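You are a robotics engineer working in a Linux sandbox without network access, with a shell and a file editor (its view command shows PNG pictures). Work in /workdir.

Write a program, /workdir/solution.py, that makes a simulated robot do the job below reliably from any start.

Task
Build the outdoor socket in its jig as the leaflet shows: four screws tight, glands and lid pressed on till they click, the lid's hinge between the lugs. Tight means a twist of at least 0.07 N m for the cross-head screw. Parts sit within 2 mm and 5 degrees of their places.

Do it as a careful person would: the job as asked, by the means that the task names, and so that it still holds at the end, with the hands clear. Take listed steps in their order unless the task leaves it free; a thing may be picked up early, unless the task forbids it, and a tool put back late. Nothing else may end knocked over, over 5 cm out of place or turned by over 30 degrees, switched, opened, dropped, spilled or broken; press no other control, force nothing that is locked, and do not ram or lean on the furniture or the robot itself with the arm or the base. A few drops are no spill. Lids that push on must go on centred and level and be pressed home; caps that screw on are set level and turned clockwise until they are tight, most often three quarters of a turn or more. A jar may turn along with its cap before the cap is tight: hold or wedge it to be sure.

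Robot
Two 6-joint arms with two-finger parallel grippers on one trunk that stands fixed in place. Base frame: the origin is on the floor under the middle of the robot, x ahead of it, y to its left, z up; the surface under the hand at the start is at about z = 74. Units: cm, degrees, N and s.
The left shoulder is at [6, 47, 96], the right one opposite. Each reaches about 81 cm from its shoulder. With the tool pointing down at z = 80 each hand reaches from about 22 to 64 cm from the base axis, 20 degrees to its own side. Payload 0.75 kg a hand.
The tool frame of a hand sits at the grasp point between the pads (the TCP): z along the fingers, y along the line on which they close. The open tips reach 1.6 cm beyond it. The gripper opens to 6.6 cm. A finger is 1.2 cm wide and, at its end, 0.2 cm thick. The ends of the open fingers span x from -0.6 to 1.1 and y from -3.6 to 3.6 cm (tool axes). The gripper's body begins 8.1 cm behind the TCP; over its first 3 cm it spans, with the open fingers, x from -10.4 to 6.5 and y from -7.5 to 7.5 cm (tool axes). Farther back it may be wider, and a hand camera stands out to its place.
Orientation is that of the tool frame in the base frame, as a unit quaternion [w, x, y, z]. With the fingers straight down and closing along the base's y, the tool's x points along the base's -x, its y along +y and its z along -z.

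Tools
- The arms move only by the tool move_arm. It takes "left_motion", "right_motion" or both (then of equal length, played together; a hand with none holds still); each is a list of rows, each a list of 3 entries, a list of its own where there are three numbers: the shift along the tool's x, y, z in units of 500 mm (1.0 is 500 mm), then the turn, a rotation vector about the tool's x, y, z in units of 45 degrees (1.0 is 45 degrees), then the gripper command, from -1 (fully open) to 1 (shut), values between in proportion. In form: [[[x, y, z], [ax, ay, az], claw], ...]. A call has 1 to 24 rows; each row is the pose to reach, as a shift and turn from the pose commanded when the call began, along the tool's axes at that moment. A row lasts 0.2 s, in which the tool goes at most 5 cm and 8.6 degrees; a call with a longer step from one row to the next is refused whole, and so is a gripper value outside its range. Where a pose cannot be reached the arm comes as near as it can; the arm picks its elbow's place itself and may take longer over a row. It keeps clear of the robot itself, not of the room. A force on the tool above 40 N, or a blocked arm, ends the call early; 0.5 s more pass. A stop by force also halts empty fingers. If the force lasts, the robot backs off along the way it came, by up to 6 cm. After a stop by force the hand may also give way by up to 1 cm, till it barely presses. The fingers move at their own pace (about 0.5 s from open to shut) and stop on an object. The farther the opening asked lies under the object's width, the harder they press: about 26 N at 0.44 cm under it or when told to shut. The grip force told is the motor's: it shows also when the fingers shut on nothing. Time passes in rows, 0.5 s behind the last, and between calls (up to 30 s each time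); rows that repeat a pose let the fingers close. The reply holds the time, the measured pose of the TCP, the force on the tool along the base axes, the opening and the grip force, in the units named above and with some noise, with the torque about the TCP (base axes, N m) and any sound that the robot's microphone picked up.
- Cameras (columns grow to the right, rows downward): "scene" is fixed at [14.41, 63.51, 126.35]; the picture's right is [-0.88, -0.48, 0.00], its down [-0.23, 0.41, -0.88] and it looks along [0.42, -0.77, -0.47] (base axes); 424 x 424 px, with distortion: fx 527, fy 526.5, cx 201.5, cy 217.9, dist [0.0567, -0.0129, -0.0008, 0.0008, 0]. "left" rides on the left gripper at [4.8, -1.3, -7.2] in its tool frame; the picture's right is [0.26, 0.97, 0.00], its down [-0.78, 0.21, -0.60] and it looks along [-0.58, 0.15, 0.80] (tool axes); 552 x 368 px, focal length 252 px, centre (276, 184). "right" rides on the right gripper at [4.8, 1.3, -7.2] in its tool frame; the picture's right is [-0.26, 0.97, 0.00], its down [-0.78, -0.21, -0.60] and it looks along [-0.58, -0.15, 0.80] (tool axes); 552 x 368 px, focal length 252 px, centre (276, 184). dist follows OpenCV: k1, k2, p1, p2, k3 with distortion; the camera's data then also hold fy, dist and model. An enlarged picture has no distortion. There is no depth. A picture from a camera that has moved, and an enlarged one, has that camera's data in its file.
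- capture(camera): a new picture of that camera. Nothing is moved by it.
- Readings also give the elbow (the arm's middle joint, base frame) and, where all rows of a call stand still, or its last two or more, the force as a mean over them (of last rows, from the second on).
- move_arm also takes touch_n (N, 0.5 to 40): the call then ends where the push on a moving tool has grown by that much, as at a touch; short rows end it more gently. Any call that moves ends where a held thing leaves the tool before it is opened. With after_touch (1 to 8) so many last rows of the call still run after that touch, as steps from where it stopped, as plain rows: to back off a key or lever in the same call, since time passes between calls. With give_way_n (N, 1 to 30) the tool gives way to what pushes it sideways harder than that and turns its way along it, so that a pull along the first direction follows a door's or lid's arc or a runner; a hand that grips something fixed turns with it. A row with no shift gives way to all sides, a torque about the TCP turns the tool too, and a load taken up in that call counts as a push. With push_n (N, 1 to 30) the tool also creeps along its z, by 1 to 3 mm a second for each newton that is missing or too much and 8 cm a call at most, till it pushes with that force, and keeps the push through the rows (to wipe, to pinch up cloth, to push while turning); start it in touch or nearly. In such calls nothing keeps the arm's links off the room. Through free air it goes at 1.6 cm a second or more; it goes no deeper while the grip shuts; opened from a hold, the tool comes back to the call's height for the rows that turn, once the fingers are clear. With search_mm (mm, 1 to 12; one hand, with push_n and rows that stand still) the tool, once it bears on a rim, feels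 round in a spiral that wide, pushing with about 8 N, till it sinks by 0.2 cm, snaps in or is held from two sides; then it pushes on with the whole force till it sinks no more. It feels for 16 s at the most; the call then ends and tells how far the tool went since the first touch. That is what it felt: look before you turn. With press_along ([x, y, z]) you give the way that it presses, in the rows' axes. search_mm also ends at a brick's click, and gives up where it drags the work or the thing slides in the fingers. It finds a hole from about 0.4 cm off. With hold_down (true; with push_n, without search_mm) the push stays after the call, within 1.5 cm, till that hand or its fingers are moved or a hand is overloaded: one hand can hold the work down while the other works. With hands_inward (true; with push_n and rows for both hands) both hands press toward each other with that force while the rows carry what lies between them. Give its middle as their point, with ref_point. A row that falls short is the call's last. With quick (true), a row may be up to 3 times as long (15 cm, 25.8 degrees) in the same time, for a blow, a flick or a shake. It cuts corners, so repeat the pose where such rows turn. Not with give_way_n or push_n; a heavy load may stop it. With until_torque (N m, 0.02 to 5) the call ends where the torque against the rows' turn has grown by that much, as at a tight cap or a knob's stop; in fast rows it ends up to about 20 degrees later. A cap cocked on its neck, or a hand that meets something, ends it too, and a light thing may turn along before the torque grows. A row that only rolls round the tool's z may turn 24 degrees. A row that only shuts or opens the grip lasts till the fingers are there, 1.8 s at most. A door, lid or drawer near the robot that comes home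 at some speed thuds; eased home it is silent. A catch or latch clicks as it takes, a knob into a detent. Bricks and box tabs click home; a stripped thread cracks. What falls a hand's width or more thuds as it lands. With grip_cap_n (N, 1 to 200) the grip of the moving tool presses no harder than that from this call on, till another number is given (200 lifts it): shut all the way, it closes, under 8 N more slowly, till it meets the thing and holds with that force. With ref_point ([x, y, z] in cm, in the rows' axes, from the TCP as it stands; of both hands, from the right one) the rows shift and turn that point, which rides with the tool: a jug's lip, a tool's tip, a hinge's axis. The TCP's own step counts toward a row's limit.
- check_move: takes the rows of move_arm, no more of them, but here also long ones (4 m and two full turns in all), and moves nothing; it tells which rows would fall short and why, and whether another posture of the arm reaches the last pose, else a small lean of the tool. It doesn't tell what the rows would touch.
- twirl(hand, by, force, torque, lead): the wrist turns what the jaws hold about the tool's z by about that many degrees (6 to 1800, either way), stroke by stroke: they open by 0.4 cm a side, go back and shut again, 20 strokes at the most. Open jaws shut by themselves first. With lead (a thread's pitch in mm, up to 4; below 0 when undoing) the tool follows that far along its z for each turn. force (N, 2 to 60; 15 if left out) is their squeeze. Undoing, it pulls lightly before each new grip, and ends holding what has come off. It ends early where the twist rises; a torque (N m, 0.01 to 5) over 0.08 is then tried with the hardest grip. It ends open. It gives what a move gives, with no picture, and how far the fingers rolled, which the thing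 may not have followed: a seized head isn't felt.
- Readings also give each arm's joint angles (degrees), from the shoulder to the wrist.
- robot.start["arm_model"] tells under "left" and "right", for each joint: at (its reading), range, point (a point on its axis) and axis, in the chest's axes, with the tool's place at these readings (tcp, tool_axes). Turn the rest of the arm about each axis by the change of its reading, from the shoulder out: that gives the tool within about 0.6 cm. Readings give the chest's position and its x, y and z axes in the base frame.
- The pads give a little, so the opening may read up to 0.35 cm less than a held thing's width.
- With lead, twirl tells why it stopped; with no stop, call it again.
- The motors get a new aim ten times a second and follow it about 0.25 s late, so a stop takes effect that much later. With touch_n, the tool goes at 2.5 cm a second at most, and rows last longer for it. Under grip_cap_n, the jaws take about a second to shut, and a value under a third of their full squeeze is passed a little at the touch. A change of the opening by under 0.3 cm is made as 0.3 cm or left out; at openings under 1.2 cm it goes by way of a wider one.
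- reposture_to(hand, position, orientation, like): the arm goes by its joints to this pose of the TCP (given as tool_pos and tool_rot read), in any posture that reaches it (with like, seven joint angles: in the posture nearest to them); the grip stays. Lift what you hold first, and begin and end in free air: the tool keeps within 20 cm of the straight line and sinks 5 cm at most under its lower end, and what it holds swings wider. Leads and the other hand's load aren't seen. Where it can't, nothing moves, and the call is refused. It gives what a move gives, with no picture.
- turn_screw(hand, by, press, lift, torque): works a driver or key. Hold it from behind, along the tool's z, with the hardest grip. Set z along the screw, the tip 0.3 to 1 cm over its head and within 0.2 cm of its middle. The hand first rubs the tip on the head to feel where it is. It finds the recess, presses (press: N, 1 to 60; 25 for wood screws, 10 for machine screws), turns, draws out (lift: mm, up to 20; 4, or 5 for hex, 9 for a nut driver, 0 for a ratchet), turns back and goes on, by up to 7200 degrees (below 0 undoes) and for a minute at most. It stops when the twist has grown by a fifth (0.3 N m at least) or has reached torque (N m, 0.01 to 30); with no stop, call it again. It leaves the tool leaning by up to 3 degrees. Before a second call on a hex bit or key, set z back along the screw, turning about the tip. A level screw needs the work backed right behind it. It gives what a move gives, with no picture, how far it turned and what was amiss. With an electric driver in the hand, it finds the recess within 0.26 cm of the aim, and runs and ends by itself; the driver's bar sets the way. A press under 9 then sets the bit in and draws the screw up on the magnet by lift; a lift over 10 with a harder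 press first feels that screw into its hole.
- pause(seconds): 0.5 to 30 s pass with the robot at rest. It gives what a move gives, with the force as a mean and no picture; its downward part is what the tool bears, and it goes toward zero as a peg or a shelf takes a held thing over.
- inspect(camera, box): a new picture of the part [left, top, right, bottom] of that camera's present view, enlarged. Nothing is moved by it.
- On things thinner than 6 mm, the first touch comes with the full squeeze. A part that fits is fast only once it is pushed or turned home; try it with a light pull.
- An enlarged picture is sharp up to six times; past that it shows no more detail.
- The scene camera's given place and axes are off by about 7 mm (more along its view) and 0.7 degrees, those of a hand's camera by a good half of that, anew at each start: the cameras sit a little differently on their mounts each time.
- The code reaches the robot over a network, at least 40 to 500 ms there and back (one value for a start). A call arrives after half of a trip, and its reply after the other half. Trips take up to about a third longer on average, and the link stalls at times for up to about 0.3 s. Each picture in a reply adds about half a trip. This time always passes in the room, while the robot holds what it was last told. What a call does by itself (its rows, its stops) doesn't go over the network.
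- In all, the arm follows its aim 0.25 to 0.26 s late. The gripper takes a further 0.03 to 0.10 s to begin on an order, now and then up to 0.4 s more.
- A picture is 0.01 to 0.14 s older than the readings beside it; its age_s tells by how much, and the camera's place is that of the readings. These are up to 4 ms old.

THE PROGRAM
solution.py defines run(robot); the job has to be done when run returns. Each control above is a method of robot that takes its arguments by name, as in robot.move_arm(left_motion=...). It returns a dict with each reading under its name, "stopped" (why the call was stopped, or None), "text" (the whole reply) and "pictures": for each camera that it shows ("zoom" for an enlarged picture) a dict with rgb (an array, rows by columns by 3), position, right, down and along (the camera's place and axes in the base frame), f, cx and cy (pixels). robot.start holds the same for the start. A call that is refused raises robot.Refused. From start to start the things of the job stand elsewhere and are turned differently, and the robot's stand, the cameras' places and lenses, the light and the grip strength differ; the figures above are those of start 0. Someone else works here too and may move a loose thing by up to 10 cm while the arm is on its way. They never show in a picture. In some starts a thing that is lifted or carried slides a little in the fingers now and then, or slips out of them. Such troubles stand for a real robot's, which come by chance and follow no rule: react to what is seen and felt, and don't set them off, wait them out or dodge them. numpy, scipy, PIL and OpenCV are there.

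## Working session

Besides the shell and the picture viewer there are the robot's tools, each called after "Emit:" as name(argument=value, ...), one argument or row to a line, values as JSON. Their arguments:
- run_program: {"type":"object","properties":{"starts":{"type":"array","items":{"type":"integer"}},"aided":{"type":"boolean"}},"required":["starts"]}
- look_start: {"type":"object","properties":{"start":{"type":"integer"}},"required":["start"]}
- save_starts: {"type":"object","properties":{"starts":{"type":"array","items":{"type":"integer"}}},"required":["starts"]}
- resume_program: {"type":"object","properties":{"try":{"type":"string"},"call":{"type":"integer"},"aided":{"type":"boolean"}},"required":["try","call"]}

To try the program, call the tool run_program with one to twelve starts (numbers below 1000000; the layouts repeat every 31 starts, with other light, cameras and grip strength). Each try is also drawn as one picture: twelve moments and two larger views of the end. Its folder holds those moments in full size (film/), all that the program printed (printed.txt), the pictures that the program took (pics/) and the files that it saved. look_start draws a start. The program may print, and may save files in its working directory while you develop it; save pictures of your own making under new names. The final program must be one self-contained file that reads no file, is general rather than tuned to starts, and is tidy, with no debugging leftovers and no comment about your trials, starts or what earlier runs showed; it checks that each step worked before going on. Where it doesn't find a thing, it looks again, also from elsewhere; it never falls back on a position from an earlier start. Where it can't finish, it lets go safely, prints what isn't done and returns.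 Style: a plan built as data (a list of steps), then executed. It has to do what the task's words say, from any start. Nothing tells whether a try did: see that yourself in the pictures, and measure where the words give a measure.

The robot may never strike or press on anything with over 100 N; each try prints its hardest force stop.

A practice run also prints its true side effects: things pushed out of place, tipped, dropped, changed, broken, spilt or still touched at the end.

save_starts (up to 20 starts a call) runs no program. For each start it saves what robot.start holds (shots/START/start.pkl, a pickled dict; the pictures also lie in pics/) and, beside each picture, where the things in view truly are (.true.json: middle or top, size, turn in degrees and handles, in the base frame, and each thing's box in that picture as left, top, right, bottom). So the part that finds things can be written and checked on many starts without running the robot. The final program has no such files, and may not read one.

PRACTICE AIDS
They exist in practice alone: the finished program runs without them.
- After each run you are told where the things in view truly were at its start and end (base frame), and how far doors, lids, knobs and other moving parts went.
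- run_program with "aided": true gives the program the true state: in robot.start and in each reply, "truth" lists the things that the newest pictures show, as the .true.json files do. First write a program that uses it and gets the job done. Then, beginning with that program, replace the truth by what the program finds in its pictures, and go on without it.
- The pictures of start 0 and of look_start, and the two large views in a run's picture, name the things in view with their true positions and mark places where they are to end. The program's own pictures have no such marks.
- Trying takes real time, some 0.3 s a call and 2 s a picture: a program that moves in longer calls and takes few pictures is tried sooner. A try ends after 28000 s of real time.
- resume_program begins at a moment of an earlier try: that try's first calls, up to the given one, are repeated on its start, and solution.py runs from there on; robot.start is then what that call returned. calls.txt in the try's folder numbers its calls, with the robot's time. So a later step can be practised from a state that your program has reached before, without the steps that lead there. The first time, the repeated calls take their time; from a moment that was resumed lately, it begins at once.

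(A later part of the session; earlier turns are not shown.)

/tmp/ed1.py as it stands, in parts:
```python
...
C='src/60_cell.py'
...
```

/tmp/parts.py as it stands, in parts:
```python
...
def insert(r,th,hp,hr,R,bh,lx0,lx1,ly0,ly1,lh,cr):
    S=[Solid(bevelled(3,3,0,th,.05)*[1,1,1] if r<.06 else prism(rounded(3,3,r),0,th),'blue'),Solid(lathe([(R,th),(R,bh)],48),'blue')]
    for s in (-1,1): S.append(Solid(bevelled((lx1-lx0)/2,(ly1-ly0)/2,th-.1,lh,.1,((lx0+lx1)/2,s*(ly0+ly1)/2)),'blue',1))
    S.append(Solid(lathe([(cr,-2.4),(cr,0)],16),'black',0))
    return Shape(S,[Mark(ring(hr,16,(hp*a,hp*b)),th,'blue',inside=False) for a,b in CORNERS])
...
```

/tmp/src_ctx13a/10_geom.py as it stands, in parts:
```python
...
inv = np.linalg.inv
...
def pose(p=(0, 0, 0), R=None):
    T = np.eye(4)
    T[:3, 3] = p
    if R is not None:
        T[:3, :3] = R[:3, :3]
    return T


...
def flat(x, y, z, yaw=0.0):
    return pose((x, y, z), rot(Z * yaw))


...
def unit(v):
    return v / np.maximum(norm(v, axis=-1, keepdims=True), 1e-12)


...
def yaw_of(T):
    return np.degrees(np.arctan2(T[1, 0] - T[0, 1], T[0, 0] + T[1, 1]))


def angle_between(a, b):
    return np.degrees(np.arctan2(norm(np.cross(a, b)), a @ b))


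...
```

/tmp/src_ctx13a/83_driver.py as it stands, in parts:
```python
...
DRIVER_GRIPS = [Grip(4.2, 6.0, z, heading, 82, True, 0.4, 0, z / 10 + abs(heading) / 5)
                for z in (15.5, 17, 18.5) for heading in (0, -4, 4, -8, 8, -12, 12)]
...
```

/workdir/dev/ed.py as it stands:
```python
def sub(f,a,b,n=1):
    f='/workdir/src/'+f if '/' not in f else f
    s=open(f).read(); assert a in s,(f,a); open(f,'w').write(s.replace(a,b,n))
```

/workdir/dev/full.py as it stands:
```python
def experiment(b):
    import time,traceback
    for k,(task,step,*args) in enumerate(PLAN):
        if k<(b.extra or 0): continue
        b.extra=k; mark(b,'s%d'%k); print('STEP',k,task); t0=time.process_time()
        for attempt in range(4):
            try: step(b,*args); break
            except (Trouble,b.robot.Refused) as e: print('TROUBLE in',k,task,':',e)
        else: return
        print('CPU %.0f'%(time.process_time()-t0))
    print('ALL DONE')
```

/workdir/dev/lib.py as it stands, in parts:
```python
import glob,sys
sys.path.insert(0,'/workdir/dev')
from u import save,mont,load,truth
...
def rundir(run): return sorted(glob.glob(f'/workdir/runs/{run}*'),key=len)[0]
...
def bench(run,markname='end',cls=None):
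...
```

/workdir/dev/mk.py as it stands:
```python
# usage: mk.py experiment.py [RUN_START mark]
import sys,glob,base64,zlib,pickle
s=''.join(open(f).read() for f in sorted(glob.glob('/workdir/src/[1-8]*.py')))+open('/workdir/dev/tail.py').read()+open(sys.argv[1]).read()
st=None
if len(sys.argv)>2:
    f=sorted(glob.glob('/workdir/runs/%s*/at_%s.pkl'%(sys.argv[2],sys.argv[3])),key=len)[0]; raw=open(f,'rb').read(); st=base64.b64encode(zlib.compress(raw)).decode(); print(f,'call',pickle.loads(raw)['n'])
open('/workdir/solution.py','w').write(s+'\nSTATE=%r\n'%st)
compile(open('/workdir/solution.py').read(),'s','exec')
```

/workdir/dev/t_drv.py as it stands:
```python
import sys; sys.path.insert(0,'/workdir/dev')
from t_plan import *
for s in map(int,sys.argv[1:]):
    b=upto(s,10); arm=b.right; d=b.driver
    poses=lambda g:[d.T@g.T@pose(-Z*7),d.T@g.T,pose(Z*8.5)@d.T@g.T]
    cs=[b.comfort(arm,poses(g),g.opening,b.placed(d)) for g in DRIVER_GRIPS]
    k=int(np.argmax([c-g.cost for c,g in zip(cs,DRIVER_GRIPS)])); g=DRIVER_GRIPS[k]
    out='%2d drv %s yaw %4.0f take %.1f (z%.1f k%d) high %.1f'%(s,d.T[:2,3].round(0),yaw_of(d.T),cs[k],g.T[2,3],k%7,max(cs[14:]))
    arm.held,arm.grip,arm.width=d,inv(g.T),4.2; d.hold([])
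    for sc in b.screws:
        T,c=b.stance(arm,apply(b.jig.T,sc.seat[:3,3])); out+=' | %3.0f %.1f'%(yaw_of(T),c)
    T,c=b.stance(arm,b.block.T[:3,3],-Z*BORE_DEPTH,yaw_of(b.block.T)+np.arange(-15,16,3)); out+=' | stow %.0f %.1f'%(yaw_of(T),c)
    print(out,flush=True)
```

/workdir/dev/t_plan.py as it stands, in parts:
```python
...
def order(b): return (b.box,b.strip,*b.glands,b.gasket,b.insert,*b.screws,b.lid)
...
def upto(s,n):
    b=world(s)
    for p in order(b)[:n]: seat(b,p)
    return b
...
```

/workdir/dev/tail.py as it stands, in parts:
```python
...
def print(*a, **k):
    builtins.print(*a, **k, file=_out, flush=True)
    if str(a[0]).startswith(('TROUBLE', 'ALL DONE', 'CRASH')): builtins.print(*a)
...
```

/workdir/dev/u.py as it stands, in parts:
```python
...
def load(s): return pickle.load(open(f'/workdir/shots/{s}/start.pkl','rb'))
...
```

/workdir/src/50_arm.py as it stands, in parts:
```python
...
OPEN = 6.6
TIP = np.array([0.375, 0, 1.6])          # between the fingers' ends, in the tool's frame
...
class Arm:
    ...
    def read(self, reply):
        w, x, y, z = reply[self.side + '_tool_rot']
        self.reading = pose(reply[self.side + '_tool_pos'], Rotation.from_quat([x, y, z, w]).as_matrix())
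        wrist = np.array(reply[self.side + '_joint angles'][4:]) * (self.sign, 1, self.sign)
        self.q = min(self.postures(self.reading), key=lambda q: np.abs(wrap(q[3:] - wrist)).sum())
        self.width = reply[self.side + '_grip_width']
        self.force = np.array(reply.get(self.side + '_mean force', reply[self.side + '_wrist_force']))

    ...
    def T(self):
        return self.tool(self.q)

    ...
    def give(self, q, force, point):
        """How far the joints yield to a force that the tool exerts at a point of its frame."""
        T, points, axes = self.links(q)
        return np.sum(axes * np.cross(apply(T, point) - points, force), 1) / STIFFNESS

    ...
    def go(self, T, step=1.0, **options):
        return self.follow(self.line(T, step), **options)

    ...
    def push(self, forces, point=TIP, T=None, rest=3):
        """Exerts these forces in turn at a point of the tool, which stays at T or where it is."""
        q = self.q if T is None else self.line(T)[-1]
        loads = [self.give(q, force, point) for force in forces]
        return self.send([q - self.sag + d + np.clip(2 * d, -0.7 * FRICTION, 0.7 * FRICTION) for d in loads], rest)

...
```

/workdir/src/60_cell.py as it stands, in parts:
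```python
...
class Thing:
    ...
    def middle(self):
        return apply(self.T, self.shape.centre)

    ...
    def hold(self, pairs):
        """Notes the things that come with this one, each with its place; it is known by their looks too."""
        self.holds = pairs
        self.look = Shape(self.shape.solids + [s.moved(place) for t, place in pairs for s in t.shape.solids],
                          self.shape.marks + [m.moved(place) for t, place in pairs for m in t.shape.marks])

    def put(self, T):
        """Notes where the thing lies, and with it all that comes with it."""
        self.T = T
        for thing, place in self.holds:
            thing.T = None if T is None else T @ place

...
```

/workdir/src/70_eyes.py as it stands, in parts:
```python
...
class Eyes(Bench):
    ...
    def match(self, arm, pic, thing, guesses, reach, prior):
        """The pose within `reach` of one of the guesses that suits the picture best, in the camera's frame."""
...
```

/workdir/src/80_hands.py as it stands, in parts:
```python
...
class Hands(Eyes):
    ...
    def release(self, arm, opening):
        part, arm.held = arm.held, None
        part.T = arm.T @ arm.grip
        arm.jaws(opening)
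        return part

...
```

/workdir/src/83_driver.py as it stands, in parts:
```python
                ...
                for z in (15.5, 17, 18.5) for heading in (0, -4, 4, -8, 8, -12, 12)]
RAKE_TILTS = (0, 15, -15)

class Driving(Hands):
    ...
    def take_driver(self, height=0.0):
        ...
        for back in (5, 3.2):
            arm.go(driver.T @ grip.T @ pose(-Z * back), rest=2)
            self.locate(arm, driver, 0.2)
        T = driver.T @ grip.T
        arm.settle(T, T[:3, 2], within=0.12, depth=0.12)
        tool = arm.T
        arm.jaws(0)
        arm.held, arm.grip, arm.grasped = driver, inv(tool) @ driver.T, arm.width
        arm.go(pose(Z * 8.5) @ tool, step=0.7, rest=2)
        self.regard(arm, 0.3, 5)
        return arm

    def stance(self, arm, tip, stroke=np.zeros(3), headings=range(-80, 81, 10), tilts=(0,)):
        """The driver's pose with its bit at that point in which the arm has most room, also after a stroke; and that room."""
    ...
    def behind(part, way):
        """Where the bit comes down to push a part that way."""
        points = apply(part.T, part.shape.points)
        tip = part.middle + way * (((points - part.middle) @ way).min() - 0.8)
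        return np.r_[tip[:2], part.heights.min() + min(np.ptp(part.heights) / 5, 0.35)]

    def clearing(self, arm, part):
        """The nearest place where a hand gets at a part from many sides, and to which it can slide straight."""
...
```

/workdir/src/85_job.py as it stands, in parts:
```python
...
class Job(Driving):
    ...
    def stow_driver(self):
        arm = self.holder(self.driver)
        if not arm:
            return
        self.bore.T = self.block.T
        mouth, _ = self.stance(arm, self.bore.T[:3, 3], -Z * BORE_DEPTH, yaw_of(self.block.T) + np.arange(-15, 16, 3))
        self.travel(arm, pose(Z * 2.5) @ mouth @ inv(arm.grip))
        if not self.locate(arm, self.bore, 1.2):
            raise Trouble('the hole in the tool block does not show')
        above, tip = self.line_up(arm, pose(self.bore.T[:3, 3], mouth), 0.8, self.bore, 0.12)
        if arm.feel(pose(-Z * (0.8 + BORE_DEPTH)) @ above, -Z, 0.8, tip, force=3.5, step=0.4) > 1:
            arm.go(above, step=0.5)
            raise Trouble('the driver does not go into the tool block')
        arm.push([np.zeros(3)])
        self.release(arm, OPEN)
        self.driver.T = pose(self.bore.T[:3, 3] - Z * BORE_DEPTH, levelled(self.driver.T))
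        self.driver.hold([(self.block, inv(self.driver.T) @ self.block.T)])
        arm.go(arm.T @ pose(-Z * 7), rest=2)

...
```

```bash
cd /workdir && export OMP_NUM_THREADS=1 OPENBLAS_NUM_THREADS=1 && cat > /tmp/t.py <<'EOF'
import sys; sys.path.insert(0,'/workdir/dev')
from lib import *
for run in ('059_start19','059_start27','059_start12'):
    S=pickle.load(open(rundir(run)+'/set.pkl','rb')); b=bench(run); arm=b.right
    A=[(e['held'],e['sag']+e['q']-e['path'][-1],e['q']) for e in S if e['side']=='right' and e['q'][3]<-100 and e['q'][2]>85 and len(e['path'])==5 and e['path'][-1] is not None and np.abs(e['q']-e['path'][-1]).max()<1]
    for h in (None,'electric driver'):
        v=np.array([a[1] for a in A if a[0]==h]); print(run,h,len(v),np.median(v,0).round(2) if len(v) else '')
    print('   give 1N',arm.give(A[0][2],-Z,np.zeros(3)).round(3))
EOF
python3 /tmp/t.py; cat > /tmp/t2.py <<'EOF'
import sys; sys.path.insert(0,'/workdir/dev')
from t_plan import *
def rake(s,n,at=None):
    b=upto(s,n); p=order(b)[n]; arm=b.right; d=b.driver
    if at is not None: p.put(flat(*at[:2],p.height,at[2]))
    g=DRIVER_GRIPS[14]; arm.held,arm.grip,arm.width=d,inv(g.T),4.2; d.hold([]); t0=time.time()
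    try: c=b.clearing(arm,p)
    except Trouble as e: print(s,p.name,p.middle.round(0),e,'%.0fs'%(time.time()-t0)); return
    way=unit((c-p.middle)*(1,1,0)); T,cf=b.stance(arm,b.behind(p,way),way*4,tilts=RAKE_TILTS)
    print(s,p.name,p.middle.round(0),'->',c.round(0),'head %.0f tilt %.0f comfort %.1f'%(yaw_of(T),angle_between(T[:3,2],Z),cf),'%.0fs'%(time.time()-t0))
for a in ((3,5),(9,10),(10,1),(23,5),(27,1),(29,1),(19,10)): rake(*a)
EOF
python3 /tmp/t2.py;  ONLY=lid python3 dev/t_plan.py 19 9
```

```text
059_start19 None 12 [-0.18  0.34 -0.47 -0.12 -0.32  0.14]
059_start19 electric driver 16 [ 0.01  0.58  0.31  0.23 -0.29  0.89]
   give 1N [ 0.     0.13   0.089  0.063 -0.09   0.   ]
059_start27 None 8 [ 0.2   0.44 -0.22  0.34 -0.35  0.11]
059_start27 electric driver 8 [ 0.04  0.8   0.23  0.3  -0.49  0.12]
   give 1N [ 0.     0.132  0.092  0.026 -0.098  0.   ]
059_start12 None 1 [ 0.03  0.26  0.06  0.52 -0.23  0.2 ]
059_start12 electric driver 4 [ 0.06  0.55  0.46  1.15 -0.35 -0.07]
   give 1N [ 0.     0.13   0.086  0.088 -0.085 -0.   ]
3 insert [65. -5. 76.] -> [62.  6. 76.] head 0 tilt 0 comfort 1.7 1s
9 lid [59. -5. 75.] -> [58.  0. 75.] head 70 tilt 15 comfort 2.4 1s
10 terminal strip [61.  2. 75.] -> [54. 15. 75.] head 20 tilt 0 comfort 1.5 3s
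23 insert [63.  0. 76.] -> [61.  5. 76.] head 10 tilt 0 comfort 1.6 1s
27 terminal strip [ 63. -11.  75.] -> [58.  6. 75.] head 0 tilt 15 comfort 2.5 2s
29 terminal strip [61. -4. 75.] -> [61.  7. 75.] head 0 tilt 0 comfort 1.6 2s
19 lid [62.  6. 75.] -> [63.  9. 75.] head 20 tilt 0 comfort 0.7 0s
19 lid    [2.9] | l L44n z0.44 d0.0 ->(29 -3) z[-0.5 -0.5 -0.7] r2.3 1s [0.8] | r L15n z0.35 d0.0 ->(50 -5) z[ 0.2  0.1 -1. ] r1.8 1sTraceback (most recent call last):
    m, n = a.shape[-2:]
    ^^^^
ValueError: not enough values to unpack (expected 2, got 0)

During handling of the above exception, another exception occurred:

Traceback (most recent call last):
  File "/workdir/dev/t_plan.py", line 31, in <module>
    if b.carrier(p) is p and k<2: c=b.clearing(b.right,p); out+=' rake to %s %.0fs'%(c.round(0),time.time()-t0); p.T=pose(c-p.middle)@p.T; continue
                                    ~~~~~~~~~~^^^^^^^^^^^
  File "/workdir/src/83_driver.py", line 92, in clearing
    if free(shift) and sides(shift) >= 5 and reached(shift):
                                             ~~~~~~~^^^^^^^
  File "/workdir/src/83_driver.py", line 82, in reached
    return all(self.stance(arm, tip, unit(shift) * 2, tilts=RAKE_TILTS)[1] > 0.3 for tip in tips)
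  File "/workdir/src/83_driver.py", line 82, in <genexpr>
    return all(self.stance(arm, tip, unit(shift) * 2, tilts=RAKE_TILTS)[1] > 0.3 for tip in tips)
               ~~~~~~~~~~~^^^^^^^^^^^^^^^^^^^^^^^^^^^^^^^^^^^^^^^^^^^^^
  File "/workdir/src/83_driver.py", line 62, in stance
    return max(itertools.starmap(rated, itertools.product(headings, tilts)), key=lambda way: way[1])
  File "/workdir/src/83_driver.py", line 58, in rated
    poses = [pose(shift) @ T @ inv(arm.grip) for shift in (Z * 3, Z * 0, stroke)]
                               ~~~^^^^^^^^^^
numpy.linalg.LinAlgError: 0-dimensional array given. Array must be at least two-dimensional
```

```bash
cd /workdir && export OMP_NUM_THREADS=1 OPENBLAS_NUM_THREADS=1 && cat > /tmp/ed4.py <<'EOF'
import sys; sys.path.insert(0,'/workdir/dev')
from ed import sub
D='src/83_driver.py'
sub(D,'''        arm.go(pose(Z * 8.5) @ tool, step=0.7, rest=2)
''','''        arm.sag += arm.give(arm.q, -Z * DRIVER_WEIGHT, TIP)
        arm.go(pose(Z * 8.5) @ tool, step=0.7, rest=2)
''')
sub(D,"RAKE_TILTS =","DRIVER_WEIGHT = 4.0\nRAKE_TILTS =")
sub('src/85_job.py','''        arm.push([np.zeros(3)])
        self.release(arm, OPEN)
''','''        arm.sag -= arm.give(arm.q, -Z * DRIVER_WEIGHT, TIP)
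        arm.push([np.zeros(3)])
        self.release(arm, OPEN)
''')
sub('dev/t_plan.py',"c=b.clearing(b.right,p);","b.right.grip,b.right.width=inv(DRIVER_GRIPS[14].T),4.2; dT,b.driver.T=b.driver.T,None; c=b.clearing(b.right,p); b.driver.T=dT;")
EOF
python3 /tmp/ed4.py; python3 - <<'EOF'
import re,glob
for f in sorted(glob.glob('/workdir/runs/05[0-9]_*/dev.txt')):
    L=open(f).read().split('\n')
    try: C={int(l.split()[0]):(float(l.split()[1]),l.split()[3]) for l in open(f[:-7]+'calls.txt') if l.split()[0].isdigit()}
    except Exception as e: C={}
    last=None
    for i,l in enumerate(L):
        m=re.match(r'\[(\d+)\] jaws \(0,',l)
        if m: last=int(m[1])
        if 'slipped' in l:
            n=[int(x) for ll in L[i-3:i] for x in re.findall(r'\[(\d+)[\] ]',ll)]
            st=[ll for ll in L[i-3:i] if 'STOPPED' in ll]
            print(f.split('/')[-2],l[-50:],'grasp',last,'slip',n[-1:],'dt %.0f'%(C[n[-1]][0]-C[last][0]) if n and last in C and n[-1] in C else '',[C[k][1][:5] for k in range(last+1,n[-1]+1)][:14] if n and last in C and n[-1] in C else '', st[-1][10:50] if st else '')
EOF
```

```text
050_start29  into the jig : the box slipped out of the fingers grasp 85 slip [89] dt 5 ['move_', 'inspe', 'check', 'move_'] PPED stopped in row 6 (right hand): the 
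051_start29 et : the terminal strip slipped out of the fingers grasp 200 slip [206] dt 14 ['move_', 'check', 'move_', 'move_', 'check', 'move_'] OPPED stopped in row 5 (left hand): the 
051_start29 gland : the right gland slipped out of the fingers grasp 312 slip [321] dt 19 ['move_', 'inspe', 'check', 'move_', 'move_', 'move_', 'inspe', 'check', 'move_'] OPPED stopped in row 9 (right hand): the
053_start3 on the box : the gasket slipped out of the fingers grasp 292 slip [296] dt 6 ['move_', 'inspe', 'check', 'move_'] OPPED stopped in row 5 (left hand): the 
053_start3 ss the lid on : the lid slipped out of the fingers grasp 1211 slip [1215] dt 6 ['move_', 'inspe', 'check', 'move_'] TOPPED stopped in row 7 (right hand): th
056_start2  into the jig : the box slipped out of the fingers grasp 68 slip [74] dt 18 ['move_', 'inspe', 'check', 'move_', 'move_', 'move_'] PPED stopped in row 20 (right hand): the
056_start25 ox : the terminal strip slipped out of the fingers grasp 167 slip [168] dt 2 ['move_'] OPPED stopped in row 9 (right hand): the
057_start2  into the jig : the box slipped out of the fingers grasp 73 slip [77] dt 6 ['move_', 'inspe', 'check', 'move_'] PPED stopped in row 6 (right hand): the 
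057_start2 gland : the right gland slipped out of the fingers grasp 250 slip [256] dt 15 ['move_', 'inspe', 'check', 'move_', 'move_', 'move_'] OPPED stopped in row 11 (right hand): th
057_start29 on the box : the gasket slipped out of the fingers grasp 496 slip [501] dt 11 ['move_', 'inspe', 'check', 'move_', 'move_'] OPPED stopped in row 10 (right hand): th
058_start16  into the jig : the box slipped out of the fingers grasp 44 slip [48] dt 6 ['move_', 'inspe', 'check', 'move_'] PPED stopped in row 11 (right hand): the
058_start16  gland : the left gland slipped out of the fingers grasp 377 slip [381] dt 7 ['move_', 'inspe', 'check', 'move_'] OPPED stopped in row 16 (right hand): th
058_start20 gland : the right gland slipped out of the fingers grasp 195 slip [201] dt 13 ['move_', 'inspe', 'check', 'move_', 'move_', 'move_'] OPPED stopped in row 5 (right hand): the
058_start20 gland : the right gland slipped out of the fingers grasp 240 slip [244] dt 6 ['move_', 'inspe', 'check', 'move_'] OPPED stopped in row 13 (right hand): th
058_start20 on the box : the gasket slipped out of the fingers grasp 456 slip [463] dt 12 ['move_', 'inspe', 'check', 'move_', 'move_', 'inspe', 'move_'] OPPED stopped in row 5 (left hand): the 
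058_start20 the gasket : the insert slipped out of the fingers grasp 540 slip [544] dt 6 ['move_', 'inspe', 'check', 'move_'] OPPED stopped in row 8 (left hand): the 
```

```bash
cd /workdir && python3 dev/mk.py dev/full.py
```

```text
(no output)
```

Emit:
run_program(
  starts=[1,2,3,16,20,25,29,11,23,28],
  aided=true,
)

```text
start 1: the program ran to its end; ended at 1433 s after 903 calls; force stops 0; side effects: none; picture: runs/060_start1/film.png
truly, at the start (base frame, cm): large socket box middle [36.8, 33.6, 76.5], turned 61.0 degrees; terminal strip middle [36.1, 18.6, 74.7], turned -125.0 degrees; large gasket middle [44.0, 22.9, 75.4], turned -123.0 degrees; large socket insert middle [40.9, 9.6, 76.2], turned 102.0 degrees; large cable gland middle [43.3, -19.4, 75.5], turned 63.0 degrees; large cable gland middle [40.0, -25.7, 75.5], turned 63.0 degrees; cross-head screw middle [40.4, -15.8, 75.2], turned 63.0 degrees; cross-head screw middle [38.7, -19.0, 75.2], turned 63.0 degrees; cross-head screw middle [37.1, -22.2, 75.2], turned 63.0 degrees; cross-head screw middle [35.4, -25.4, 75.2], turned 63.0 degrees; large socket lid middle [57.5, 22.8, 74.6], turned 52.0 degrees; screw stand middle [39.8, -21.7, 74.6], turned -117.0 degrees; electric cross screwdriver middle [60.3, -21.0, 89.9], turned -93.0 degrees; way bar (green end pushed in: it drives in; red: o middle [59.9, -21.0, 84.8], slid to 0.5 (shut -0.5, open 0.5); cross screwdriver middle [60.0, -29.3, 84.1], turned -93.0 degrees; electric cross screwdriver shaft middle [60.4, -21.0, 79.5], turned to -0.0 degrees (shut 0.0, open 360.0)
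truly, at the end (base frame, cm): large socket box middle [50.4, -5.0, 77.9], turned -90.0 degrees; terminal strip middle [50.4, -5.1, 76.4], turned 180.0 degrees; large gasket middle [50.4, -5.0, 80.5], turned 90.0 degrees; large socket insert middle [50.5, -5.0, 79.9], turned -90.0 degrees; large cable gland middle [50.4, -1.8, 77.3], turned 180.0 degrees; large cable gland middle [50.4, -8.3, 77.3], turned 180.0 degrees; cross-head screw middle [52.7, -2.8, 80.4], turned -70.0 degrees; cross-head screw middle [52.7, -7.3, 80.4], turned -160.0 degrees; cross-head screw middle [48.1, -2.8, 80.4], turned 115.0 degrees; cross-head screw middle [48.1, -7.3, 80.4], turned 31.0 degrees; large socket lid middle [50.4, -5.0, 81.6], turned -90.0 degrees; screw stand middle [40.0, -21.2, 74.6], turned -118.0 degrees; spring clip middle [45.4, 43.4, 77.7], turned -90.0 degrees; gasket rest middle [43.9, 22.8, 74.6], turned -123.0 degrees; spring clip middle [45.4, 47.8, 77.7], turned -90.0 degrees; electric cross screwdriver middle [60.6, -20.7, 89.9], turned -92.0 degrees
truly, parts that move: way bar (green end pushed in: it drives in; red: o slides from -5 (shut) to 5 (open) mm: 5 at the start, 5 to 5 on the way, 5 at the end; electric cross screwdriver shaft turns from 0 (shut) to 360 (open) degrees: -0 at the start, -9522 to -0 on the way, -9521.7 at the end
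ALL DONE

start 2: the program ran to its end; ended at 1791 s after 982 calls; force stops 0; side effects: none; picture: runs/060_start2/film.png
truly, at the start (base frame, cm): large socket box middle [43.6, 9.9, 76.5], turned -98.0 degrees; terminal strip middle [39.0, -14.9, 74.7], turned -84.0 degrees; large gasket middle [42.9, 24.9, 75.4], turned -68.0 degrees; large socket insert middle [62.4, 6.9, 76.2], turned -36.0 degrees; large cable gland middle [47.9, -25.3, 75.5], turned 94.0 degrees; large cable gland middle [48.4, -32.5, 75.5], turned 94.0 degrees; cross-head screw middle [43.6, -23.8, 75.2], turned 94.0 degrees; cross-head screw middle [43.9, -27.4, 75.2], turned 94.0 degrees; cross-head screw middle [44.1, -31.0, 75.2], turned 94.0 degrees; cross-head screw middle [44.4, -34.6, 75.2], turned 94.0 degrees; large socket lid middle [61.5, 18.2, 74.6], turned -36.0 degrees; electric cross screwdriver middle [61.3, -18.0, 89.9], turned -104.0 degrees; cross screwdriver middle [59.5, -26.2, 84.1], turned -104.0 degrees; way bar (green end pushed in: it drives in; red: o middle [60.9, -17.9, 84.8], slid to 0.5 (shut -0.5, open 0.5); gasket rest middle [42.9, 24.9, 74.6], turned -68.0 degrees; screw stand middle [46.2, -29.2, 74.6], turned -86.0 degrees
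truly, at the end (base frame, cm): large socket box middle [50.4, -5.0, 77.9], turned -91.0 degrees; terminal strip middle [50.5, -5.0, 76.4], turned 179.0 degrees; large gasket middle [50.4, -5.0, 80.5], turned -91.0 degrees; large socket insert middle [50.5, -5.0, 79.9], turned -91.0 degrees; large cable gland middle [50.4, -1.7, 77.3], turned -1.0 degrees; large cable gland middle [50.4, -8.3, 77.3], turned -1.0 degrees; cross-head screw middle [52.7, -2.7, 80.4], turned 167.0 degrees; cross-head screw middle [52.6, -7.3, 80.4], turned 70.0 degrees; cross-head screw middle [48.1, -2.7, 80.4], turned 2.0 degrees; cross-head screw middle [48.1, -7.2, 80.4], turned -114.0 degrees; large socket lid middle [50.4, -5.0, 81.6], turned -90.0 degrees; gasket rest middle [42.8, 25.0, 74.6], turned -68.0 degrees; spring clip middle [45.4, 43.4, 77.7], turned -90.0 degrees; screw stand middle [45.9, -29.0, 74.6], turned -87.0 degrees; spring clip middle [45.4, 47.8, 77.7], turned -90.0 degrees; cross screwdriver middle [59.5, -26.2, 84.1], turned -104.0 degrees
truly, parts that move: way bar (green end pushed in: it drives in; red: o slides from -5 (shut) to 5 (open) mm: 5 at the start, 5 to 5 on the way, 5 at the end; electric cross screwdriver shaft turns from 0 (shut) to 360 (open) degrees: -0 at the start, -25129.9 to -0 on the way, -25129.9 at the end
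TROUBLE in 6 press in the right gland : the right gland did not click
TROUBLE in 7 press in the left gland : the left gland slipped out of the fingers
TROUBLE in 14 drive screw 1 tight : screw 1 did not run in tight
TROUBLE in 19 press the lid on : there is no free way for the left arm
TROUBLE in 19 press the lid on : there is no free way for the left arm
ALL DONE

start 3: the program ran to its end; ended at 1560 s after 876 calls; force stops 0; side effects: none; picture: runs/060_start3/film.png
truly, at the start (base frame, cm): large socket box middle [38.3, -6.9, 76.5], turned -104.0 degrees; terminal strip middle [46.3, -16.4, 74.7], turned -82.0 degrees; large gasket middle [64.3, 26.6, 75.4], turned -127.0 degrees; large socket insert middle [65.0, -4.6, 76.2], turned -102.0 degrees; large cable gland middle [52.1, -28.1, 75.5], turned 84.0 degrees; large cable gland middle [51.3, -35.2, 75.5], turned 84.0 degrees; cross-head screw middle [48.1, -25.8, 75.2], turned 84.0 degrees; cross-head screw middle [47.7, -29.4, 75.2], turned 84.0 degrees; large socket lid middle [57.6, 13.0, 74.6], turned 42.0 degrees; electric cross screwdriver middle [64.8, -31.2, 89.9], turned -93.0 degrees; screw stand middle [49.7, -31.5, 74.6], turned -96.0 degrees; way bar (green end pushed in: it drives in; red: o middle [64.4, -31.2, 84.8], slid to 0.5 (shut -0.5, open 0.5); cross screwdriver middle [64.6, -39.6, 84.1], turned -93.0 degrees; electric cross screwdriver shaft middle [64.9, -31.2, 79.5], turned to -0.0 degrees (shut 0.0, open 360.0); spring clip middle [50.4, 38.4, 77.7], turned -90.0 degrees; tool block middle [64.8, -35.4, 77.5], turned -93.0 degrees
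truly, at the end (base frame, cm): large socket box middle [55.5, -10.0, 77.9], turned -90.0 degrees; terminal strip middle [55.5, -10.0, 76.4], turned 179.0 degrees; large gasket middle [55.5, -10.0, 80.5], turned -180.0 degrees; large socket insert middle [55.5, -10.0, 79.9], turned -90.0 degrees; large cable gland middle [55.5, -6.7, 77.3], turned 0.0 degrees; large cable gland middle [55.5, -13.3, 77.3], turned 0.0 degrees; cross-head screw middle [57.7, -7.7, 80.4], turned -159.0 degrees; cross-head screw middle [57.7, -12.3, 80.4], turned -115.0 degrees; cross-head screw middle [53.2, -7.7, 80.4], turned 174.0 degrees; cross-head screw middle [53.2, -12.3, 80.4], turned -148.0 degrees; large socket lid middle [55.4, -10.0, 81.6], turned -89.0 degrees; spring clip middle [50.4, 38.4, 77.7], turned -90.0 degrees; screw stand middle [49.6, -31.3, 74.6], turned -96.0 degrees; spring clip middle [50.4, 42.8, 77.7], turned -90.0 degrees; electric cross screwdriver middle [65.0, -31.1, 89.9], turned -83.0 degrees; pillar thumb nut middle [50.4, 47.2, 76.7], turned 90.0 degrees
truly, parts that move: way bar (green end pushed in: it drives in; red: o slides from -5 (shut) to 5 (open) mm: 5 at the start, 5 to 5 on the way, 5 at the end; electric cross screwdriver shaft turns from 0 (shut) to 360 (open) degrees: -0 at the start, -9870.5 to 0.4 on the way, -9870.5 at the end
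TROUBLE in 8 lay the gasket on the box : the gasket slipped out of the fingers
ALL DONE

start 16: the program ran to its end; ended at 1371 s after 797 calls; force stops 0; side effects: none; picture: runs/060_start16/film.png
truly, at the start (base frame, cm): large socket box middle [30.8, 3.9, 76.5], turned 41.0 degrees; terminal strip middle [50.5, 17.3, 74.7], turned -91.0 degrees; large gasket middle [38.2, 30.4, 75.4], turned -73.0 degrees; large socket insert middle [59.6, -10.0, 76.2], turned 35.0 degrees; large cable gland middle [43.3, -19.3, 75.5], turned 69.0 degrees; large cable gland middle [40.7, -26.1, 75.5], turned 69.0 degrees; cross-head screw middle [40.0, -16.2, 75.2], turned 69.0 degrees; cross-head screw middle [38.7, -19.5, 75.2], turned 69.0 degrees; cross-head screw middle [37.4, -22.9, 75.2], turned 69.0 degrees; cross-head screw middle [36.2, -26.3, 75.2], turned 69.0 degrees; large socket lid middle [55.9, 9.6, 74.6], turned 80.0 degrees; electric cross screwdriver middle [58.7, -22.6, 89.9], turned -78.0 degrees; way bar (green end pushed in: it drives in; red: o middle [58.2, -22.7, 84.8], slid to 0.5 (shut -0.5, open 0.5); screw stand middle [40.1, -22.1, 74.6], turned -111.0 degrees; cross screwdriver middle [60.6, -30.8, 84.1], turned -78.0 degrees; gasket rest middle [38.2, 30.4, 74.6], turned -73.0 degrees
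truly, at the end (base frame, cm): large socket box middle [50.5, -5.0, 77.9], turned -90.0 degrees; terminal strip middle [50.4, -5.1, 76.4], turned 0.0 degrees; large gasket middle [50.3, -4.9, 80.5], turned 90.0 degrees; large socket insert middle [50.3, -5.0, 82.3], turned 91.0 degrees; large cable gland middle [50.5, -1.8, 77.3], turned 0.0 degrees; large cable gland middle [50.5, -8.3, 77.3], turned -180.0 degrees; large socket lid middle [55.9, 9.6, 74.6], turned 80.0 degrees; way bar (green end pushed in: it drives in; red: o middle [58.4, -22.9, 84.9], slid to 0.5 (shut -0.5, open 0.5); electric cross screwdriver middle [58.9, -22.9, 89.9], turned -89.0 degrees; electric cross screwdriver shaft middle [58.8, -22.8, 79.5], turned to -54.7 degrees (shut 0.0, open 360.0); screw stand middle [40.0, -22.0, 74.6], turned -111.0 degrees; tool block middle [59.7, -26.9, 77.5], turned -77.0 degrees; outdoor socket leaflet middle [76.4, 2.7, 87.3], turned -90.0 degrees; gasket rest middle [38.1, 30.5, 74.6], turned -72.0 degrees; spring clip middle [45.4, 43.4, 77.7], turned -90.0 degrees; spring clip middle [45.4, 47.8, 77.7], turned -90.0 degrees
truly, parts that move: way bar (green end pushed in: it drives in; red: o slides from -5 (shut) to 5 (open) mm: 5 at the start, 5 to 5 on the way, 5 at the end; electric cross screwdriver shaft turns from 0 (shut) to 360 (open) degrees: -0 at the start, -54.7 to 0.1 on the way, -54.7 at the end
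TROUBLE in 9 set the insert on the gasket : the insert slipped out of the fingers
TROUBLE in 9 set the insert on the gasket : the insert slipped out of the fingers
TROUBLE in 9 set the insert on the gasket : could not get hold of the insert
TROUBLE in 9 set the insert on the gasket : the insert does not sit right

start 20: the program ran to its end; ended at 1654 s after 977 calls; force stops 0; side effects: none; picture: runs/060_start20/film.png
truly, at the start (base frame, cm): large socket box middle [45.0, 11.1, 76.5], turned -150.0 degrees; terminal strip middle [51.6, -14.2, 74.7], turned 73.0 degrees; large gasket middle [43.1, 26.4, 75.4], turned -70.0 degrees; large socket insert middle [55.5, 6.8, 76.2], turned 149.0 degrees; large cable gland middle [37.7, -15.7, 75.5], turned 89.0 degrees; large cable gland middle [37.5, -22.9, 75.5], turned 89.0 degrees; cross-head screw middle [33.6, -13.7, 75.2], turned 89.0 degrees; cross-head screw middle [33.5, -17.3, 75.2], turned 89.0 degrees; cross-head screw middle [33.4, -20.9, 75.2], turned 89.0 degrees; cross-head screw middle [33.3, -24.5, 75.2], turned 89.0 degrees; large socket lid middle [55.0, 16.7, 74.6], turned 153.0 degrees; screw stand middle [35.6, -19.3, 74.6], turned -91.0 degrees; gasket rest middle [43.1, 26.4, 74.6], turned -70.0 degrees; electric cross screwdriver middle [60.8, -23.6, 89.9], turned -90.0 degrees; way bar (green end pushed in: it drives in; red: o middle [60.3, -23.6, 84.8], slid to 0.5 (shut -0.5, open 0.5)
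truly, at the end (base frame, cm): large socket box middle [50.4, -5.0, 77.9], turned 90.0 degrees; large gasket middle [50.4, -5.0, 80.5], turned 0.0 degrees; large socket insert middle [50.5, -5.0, 79.9], turned -91.0 degrees; large cable gland middle [50.4, -1.7, 77.3], turned 180.0 degrees; large cable gland middle [50.4, -8.3, 77.3], turned 180.0 degrees; cross-head screw middle [52.7, -2.7, 80.4], turned -50.0 degrees; cross-head screw middle [52.7, -7.3, 80.4], turned -139.0 degrees; cross-head screw middle [48.2, -2.7, 80.4], turned 117.0 degrees; cross-head screw middle [48.1, -7.2, 80.4], turned 137.0 degrees; large socket lid middle [50.4, -5.0, 81.6], turned -90.0 degrees; screw stand middle [35.3, -18.9, 74.6], turned -92.0 degrees; gasket rest middle [43.0, 26.4, 74.6], turned -70.0 degrees; spring clip middle [45.4, 43.4, 77.7], turned -90.0 degrees; electric cross screwdriver middle [60.6, -23.3, 89.9], turned -90.0 degrees; spring clip middle [45.4, 47.8, 77.7], turned -90.0 degrees; cross screwdriver middle [60.9, -31.9, 84.1], turned -90.0 degrees
truly, parts that move: way bar (green end pushed in: it drives in; red: o slides from -5 (shut) to 5 (open) mm: 5 at the start, 5 to 5 on the way, 5 at the end; electric cross screwdriver shaft turns from 0 (shut) to 360 (open) degrees: -0 at the start, -9703 to 0.2 on the way, -9703 at the end
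TROUBLE in 8 lay the gasket on the box : the gasket slipped out of the fingers
TROUBLE in 9 set the insert on the gasket : the insert slipped out of the fingers
ALL DONE

start 25: the program ran to its end; ended at 376 s after 232 calls; force stops 0; side effects: os rack power is still touched; picture: runs/060_start25/film.png
truly, at the start (base frame, cm): large socket box middle [51.8, 8.9, 76.5], turned -174.0 degrees; terminal strip middle [60.3, 31.5, 74.7], turned 93.0 degrees; large gasket middle [44.5, 21.1, 75.4], turned -106.0 degrees; large socket insert middle [41.5, -3.8, 76.2], turned -93.0 degrees; large cable gland middle [49.1, -19.0, 75.5], turned 74.0 degrees; large cable gland middle [47.0, -26.0, 75.5], turned 74.0 degrees; cross-head screw middle [45.5, -16.1, 75.2], turned 74.0 degrees; cross-head screw middle [44.5, -19.6, 75.2], turned 74.0 degrees; cross-head screw middle [43.5, -23.0, 75.2], turned 74.0 degrees; cross-head screw middle [42.5, -26.5, 75.2], turned 74.0 degrees; large socket lid middle [63.4, 8.3, 74.6], turned 158.0 degrees; screw stand middle [46.1, -22.0, 74.6], turned -106.0 degrees; electric cross screwdriver middle [62.5, -26.0, 89.9], turned -91.0 degrees; way bar (green end pushed in: it drives in; red: o middle [62.0, -26.0, 84.8], slid to 0.5 (shut -0.5, open 0.5); cross screwdriver middle [62.5, -34.3, 84.1], turned -91.0 degrees; electric cross screwdriver shaft middle [62.6, -26.0, 79.5], turned to -0.0 degrees (shut 0.0, open 360.0)
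truly, at the end (base frame, cm): large socket box middle [55.9, -5.1, 81.7], turned 90.0 degrees; terminal strip middle [60.3, 31.5, 74.7], turned 93.0 degrees; large gasket middle [44.5, 21.1, 75.4], turned -106.0 degrees; large socket insert middle [41.5, -3.8, 76.2], turned -93.0 degrees; large cable gland middle [49.1, -19.0, 75.5], turned 74.0 degrees; large cable gland middle [47.0, -26.0, 75.5], turned 74.0 degrees; cross-head screw middle [44.5, -19.6, 75.2], turned 74.0 degrees; cross-head screw middle [43.5, -23.0, 75.2], turned 74.0 degrees; cross-head screw middle [42.5, -26.5, 75.2], turned 74.0 degrees; large socket lid middle [63.4, 8.3, 74.6], turned 158.0 degrees; electric cross screwdriver middle [62.5, -25.6, 98.2], turned -93.0 degrees; way bar (green end pushed in: it drives in; red: o middle [62.0, -25.6, 93.2], slid to 0.5 (shut -0.5, open 0.5); electric cross screwdriver shaft middle [62.4, -25.8, 87.9], turned to -158.4 degrees (shut 0.0, open 360.0); cross screwdriver middle [62.4, -34.3, 84.1], turned -91.0 degrees; tool block middle [62.5, -30.2, 77.5], turned -91.0 degrees; screw stand middle [46.1, -22.0, 74.6], turned -106.0 degrees
truly, parts that move: way bar (green end pushed in: it drives in; red: o slides from -5 (shut) to 5 (open) mm: 5 at the start, 5 to 5 on the way, 5 at the end; electric cross screwdriver shaft turns from 0 (shut) to 360 (open) degrees: -0 at the start, -158.4 to 1.2 on the way, -158.4 at the end
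TROUBLE in 3 set the box into the jig : the box slipped out of the fingers
TROUBLE in 3 set the box into the jig : the box does not show in its place
TROUBLE in 3 set the box into the jig : there is no room to move the box to
TROUBLE in 3 set the box into the jig : there is no room to move the box to

start 29: the program ran to its end; ended at 2082 s after 1262 calls; force stops 0; side effects: none; picture: runs/060_start29/film.png
truly, at the start (base frame, cm): large socket box middle [42.3, 18.9, 76.5], turned 1.0 degrees; terminal strip middle [60.9, -3.9, 74.7], turned -3.0 degrees; large gasket middle [54.2, 32.1, 75.4], turned -59.0 degrees; large socket insert middle [35.6, 4.5, 76.2], turned -38.0 degrees; large cable gland middle [41.2, -20.1, 75.5], turned 115.0 degrees; large cable gland middle [44.2, -26.7, 75.5], turned 115.0 degrees; cross-head screw middle [36.6, -20.2, 75.2], turned 115.0 degrees; cross-head screw middle [38.1, -23.5, 75.2], turned 115.0 degrees; cross-head screw middle [39.7, -26.8, 75.2], turned 115.0 degrees; cross-head screw middle [41.2, -30.0, 75.2], turned 115.0 degrees; large socket lid middle [62.0, 17.1, 74.6], turned -56.0 degrees; electric cross screwdriver middle [59.7, -25.7, 89.9], turned -70.0 degrees; screw stand middle [40.9, -24.3, 74.6], turned -65.0 degrees; way bar (green end pushed in: it drives in; red: o middle [59.2, -25.9, 84.8], slid to 0.5 (shut -0.5, open 0.5); gasket rest middle [54.2, 32.1, 74.6], turned -59.0 degrees; electric cross screwdriver shaft middle [59.7, -25.7, 79.5], turned to -0.0 degrees (shut 0.0, open 360.0)
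truly, at the end (base frame, cm): large socket box middle [50.3, -5.1, 77.9], turned -90.0 degrees; large gasket middle [50.4, -5.1, 80.5], turned 0.0 degrees; large socket insert middle [50.5, -5.0, 79.9], turned -90.0 degrees; large cable gland middle [50.3, -1.8, 77.3], turned -180.0 degrees; large cable gland middle [50.3, -8.3, 77.3], turned 0.0 degrees; cross-head screw middle [52.6, -2.8, 80.4], turned 173.0 degrees; cross-head screw middle [52.6, -7.3, 80.4], turned -121.0 degrees; cross-head screw middle [48.1, -2.8, 80.4], turned 176.0 degrees; cross-head screw middle [48.1, -7.3, 80.4], turned 179.0 degrees; large socket lid middle [50.3, -5.0, 81.6], turned -90.0 degrees; screw stand middle [40.7, -24.4, 74.6], turned -65.0 degrees; spring clip middle [45.4, 43.4, 77.7], turned -90.0 degrees; electric cross screwdriver middle [60.1, -25.7, 89.9], turned -84.0 degrees; spring clip middle [45.4, 47.8, 77.7], turned -90.0 degrees; way bar (green end pushed in: it drives in; red: o middle [59.5, -25.7, 84.9], slid to 0.5 (shut -0.5, open 0.5); cross screwdriver middle [62.5, -33.5, 84.1], turned -70.0 degrees
truly, parts that move: way bar (green end pushed in: it drives in; red: o slides from -5 (shut) to 5 (open) mm: 5 at the start, 5 to 5 on the way, 5 at the end; electric cross screwdriver shaft turns from 0 (shut) to 360 (open) degrees: -0 at the start, -10016.7 to 2.4 on the way, -10016.7 at the end
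TROUBLE in 4 lay the terminal strip into the box : the driver does not go into the tool block
TROUBLE in 5 get the terminal strip into its pocket : the terminal strip does not drop into its pocket
TROUBLE in 14 drive screw 1 tight : screw 1 did not run in tight
ALL DONE

start 11: the program ran to its end; ended at 1103 s after 677 calls; force stops 0; side effects: os rack power is still touched; picture: runs/060_start11/film.png
truly, at the start (base frame, cm): large socket box middle [48.7, 5.1, 76.5], turned -105.0 degrees; terminal strip middle [37.7, 18.6, 74.7], turned 130.0 degrees; large gasket middle [47.0, 23.8, 75.4], turned -66.0 degrees; large socket insert middle [39.4, -22.7, 76.2], turned -21.0 degrees; large cable gland middle [54.1, -24.4, 75.5], turned 87.0 degrees; large cable gland middle [53.7, -31.5, 75.5], turned 87.0 degrees; cross-head screw middle [50.0, -22.3, 75.2], turned 87.0 degrees; cross-head screw middle [49.8, -25.9, 75.2], turned 87.0 degrees; cross-head screw middle [49.6, -29.5, 75.2], turned 87.0 degrees; cross-head screw middle [49.4, -33.1, 75.2], turned 87.0 degrees; large socket lid middle [59.5, 15.1, 74.6], turned 176.0 degrees; electric cross screwdriver middle [62.1, -27.5, 89.9], turned -90.0 degrees; way bar (green end pushed in: it drives in; red: o middle [61.6, -27.5, 84.8], slid to 0.5 (shut -0.5, open 0.5); screw stand middle [51.9, -27.9, 74.6], turned -93.0 degrees; gasket rest middle [47.0, 23.8, 74.6], turned -66.0 degrees; cross screwdriver middle [62.2, -35.8, 84.1], turned -90.0 degrees
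truly, at the end (base frame, cm): large socket box middle [50.4, -10.0, 77.9], turned -90.0 degrees; terminal strip middle [50.5, -10.1, 76.4], turned 180.0 degrees; large gasket middle [50.4, -10.0, 80.5], turned 90.0 degrees; large socket insert middle [50.5, -10.0, 79.9], turned -90.0 degrees; large cable gland middle [50.4, -6.8, 77.3], turned 0.0 degrees; large socket lid middle [59.5, 15.1, 74.6], turned 176.0 degrees; electric cross screwdriver middle [62.2, -27.4, 98.4], turned -95.0 degrees; way bar (green end pushed in: it drives in; red: o middle [61.7, -27.4, 93.4], slid to 0.5 (shut -0.5, open 0.5); electric cross screwdriver shaft middle [62.1, -27.5, 88.0], turned to -116.6 degrees (shut 0.0, open 360.0); cross screwdriver middle [62.2, -35.8, 84.1], turned -90.0 degrees; tool block middle [62.2, -31.7, 77.5], turned -90.0 degrees; screw stand middle [52.2, -27.8, 74.6], turned -94.0 degrees; spring clip middle [45.4, 38.4, 77.7], turned -90.0 degrees; spring clip middle [45.4, 42.8, 77.7], turned -90.0 degrees; gasket rest middle [46.9, 23.8, 74.6], turned -67.0 degrees; pillar thumb nut middle [45.4, 47.2, 76.7], turned 90.0 degrees
truly, parts that move: way bar (green end pushed in: it drives in; red: o slides from -5 (shut) to 5 (open) mm: 5 at the start, 5 to 5 on the way, 5 at the end; electric cross screwdriver shaft turns from 0 (shut) to 360 (open) degrees: -0 at the start, -116.6 to 0.6 on the way, -116.6 at the end
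TROUBLE in 8 lay the gasket on the box : the gasket slipped out of the fingers
TROUBLE in 9 set the insert on the gasket : the insert slipped out of the fingers
TROUBLE in 11 stand screw 2 in its hole : the screw 2 does not sit right
TROUBLE in 11 stand screw 2 in its hole : there is no room to move the screw 2 to
TROUBLE in 11 stand screw 2 in its hole : there is no room to move the screw 2 to
TROUBLE in 11 stand screw 2 in its hole : there is no room to move the screw 2 to

start 23: the program ran to its end; ended at 1862 s after 1052 calls; force stops 0; side effects: none; picture: runs/060_start23/film.png
truly, at the start (base frame, cm): large socket box middle [38.0, -3.4, 76.5], turned 160.0 degrees; terminal strip middle [58.0, 21.1, 74.7], turned 126.0 degrees; large gasket middle [47.7, 23.6, 75.4], turned -129.0 degrees; large socket insert middle [63.2, 0.2, 76.2], turned -86.0 degrees; large cable gland middle [45.8, -23.0, 75.5], turned 73.0 degrees; large cable gland middle [43.6, -29.9, 75.5], turned 73.0 degrees; cross-head screw middle [39.1, -30.3, 75.2], turned 73.0 degrees; large socket lid middle [63.5, 11.0, 74.6], turned 27.0 degrees; gasket rest middle [47.7, 23.6, 74.6], turned -129.0 degrees; electric cross screwdriver middle [58.7, -20.0, 89.9], turned -78.0 degrees; way bar (green end pushed in: it drives in; red: o middle [58.3, -20.1, 84.8], slid to 0.5 (shut -0.5, open 0.5); cross screwdriver middle [60.5, -28.1, 84.1], turned -78.0 degrees; screw stand middle [42.8, -25.9, 74.6], turned -107.0 degrees; spring clip middle [45.4, 43.4, 77.7], turned -90.0 degrees; tool block middle [59.7, -24.1, 77.5], turned -78.0 degrees; terminal cover middle [55.9, 39.5, 75.0], turned -90.0 degrees
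truly, at the end (base frame, cm): large socket box middle [50.4, -5.0, 77.9], turned 90.0 degrees; terminal strip middle [50.4, -4.9, 76.4], turned 0.0 degrees; large gasket middle [50.3, -5.0, 80.5], turned -90.0 degrees; large socket insert middle [50.5, -5.0, 79.9], turned -90.0 degrees; large cable gland middle [50.4, -1.7, 77.3], turned 0.0 degrees; large cable gland middle [50.4, -8.2, 77.3], turned 179.0 degrees; cross-head screw middle [52.6, -2.7, 80.4], turned 166.0 degrees; cross-head screw middle [52.7, -7.2, 80.4], turned -127.0 degrees; cross-head screw middle [48.1, -2.7, 80.4], turned 125.0 degrees; cross-head screw middle [48.1, -7.3, 80.4], turned 126.0 degrees; large socket lid middle [50.3, -5.0, 81.6], turned -90.0 degrees; screw stand middle [43.1, -25.5, 74.6], turned -108.0 degrees; electric cross screwdriver middle [58.5, -19.7, 89.9], turned -84.0 degrees; spring clip middle [45.4, 43.4, 77.7], turned -90.0 degrees; gasket rest middle [47.6, 23.5, 74.6], turned -129.0 degrees; cross screwdriver middle [60.5, -28.1, 84.1], turned -78.0 degrees
truly, parts that move: way bar (green end pushed in: it drives in; red: o slides from -5 (shut) to 5 (open) mm: 5 at the start, 5 to 5 on the way, 5 at the end; electric cross screwdriver shaft turns from 0 (shut) to 360 (open) degrees: -0 at the start, -9782.2 to -0 on the way, -9780.5 at the end
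TROUBLE in 8 lay the gasket on the box : the gasket slipped out of the fingers
TROUBLE in 11 stand screw 2 in its hole : the screw 2 does not sit right
TROUBLE in 19 press the lid on : the lid does not sit right
ALL DONE

start 28: the program ran to its end; ended at 1408 s after 909 calls; force stops 0; side effects: os rack power is still touched; picture: runs/060_start28/film.png
truly, at the start (base frame, cm): large socket box middle [37.1, 14.8, 76.5], turned 170.0 degrees; terminal strip middle [49.7, 19.9, 74.7], turned -126.0 degrees; large gasket middle [51.5, 31.0, 75.4], turned -114.0 degrees; large socket insert middle [62.2, 7.6, 76.2], turned 164.0 degrees; large cable gland middle [54.9, -20.3, 75.5], turned 93.0 degrees; large cable gland middle [55.3, -27.5, 75.5], turned 93.0 degrees; cross-head screw middle [50.6, -18.8, 75.2], turned 93.0 degrees; cross-head screw middle [50.8, -22.3, 75.2], turned 93.0 degrees; cross-head screw middle [51.0, -25.9, 75.2], turned 93.0 degrees; large socket lid middle [66.5, 21.1, 74.6], turned -119.0 degrees; screw stand middle [53.1, -24.1, 74.6], turned -87.0 degrees; electric cross screwdriver middle [65.9, -22.8, 89.9], turned -93.0 degrees; way bar (green end pushed in: it drives in; red: o middle [65.5, -22.8, 84.8], slid to 0.5 (shut -0.5, open 0.5); cross screwdriver middle [65.6, -31.1, 84.1], turned -93.0 degrees; electric cross screwdriver shaft middle [66.0, -22.8, 79.5], turned to -0.0 degrees (shut 0.0, open 360.0); tool block middle [65.8, -27.0, 77.5], turned -93.0 degrees
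truly, at the end (base frame, cm): large socket box middle [55.4, -5.0, 77.9], turned 90.0 degrees; terminal strip middle [55.5, -5.0, 76.4], turned 180.0 degrees; large gasket middle [55.4, -5.0, 80.5], turned -180.0 degrees; large socket insert middle [55.5, -5.0, 79.9], turned -90.0 degrees; large cable gland middle [55.4, -1.7, 77.3], turned 0.0 degrees; cross-head screw middle [65.7, 10.5, 74.3], turned -9.0 degrees; large socket lid middle [66.5, 21.1, 74.6], turned -119.0 degrees; electric cross screwdriver middle [65.8, -22.7, 98.2], turned -93.0 degrees; way bar (green end pushed in: it drives in; red: o middle [65.3, -22.7, 93.1], slid to 0.5 (shut -0.5, open 0.5); electric cross screwdriver shaft middle [65.9, -22.8, 87.8], turned to -1.7 degrees (shut 0.0, open 360.0); cross screwdriver middle [65.6, -31.1, 84.1], turned -93.0 degrees; tool block middle [65.8, -27.0, 77.5], turned -93.0 degrees; screw stand middle [53.1, -24.2, 74.6], turned -87.0 degrees; outdoor socket leaflet middle [83.8, 8.0, 87.3], turned -85.0 degrees; gasket rest middle [51.4, 30.9, 74.6], turned -114.0 degrees
truly, parts that move: way bar (green end pushed in: it drives in; red: o slides from -5 (shut) to 5 (open) mm: 5 at the start, 5 to 5 on the way, 5 at the end; electric cross screwdriver shaft turns from 0 (shut) to 360 (open) degrees: -0 at the start, -1.7 to -0 on the way, -1.7 at the end
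TROUBLE in 7 press in the left gland : the left gland did not click
TROUBLE in 10 stand screw 1 in its hole : screw 1 does not go into its hole
TROUBLE in 10 stand screw 1 in its hole : the screw 1 slipped out of the fingers
TROUBLE in 10 stand screw 1 in its hole : could not find the screw 1
TROUBLE in 10 stand screw 1 in its hole : there is no room to move the screw 1 to
```

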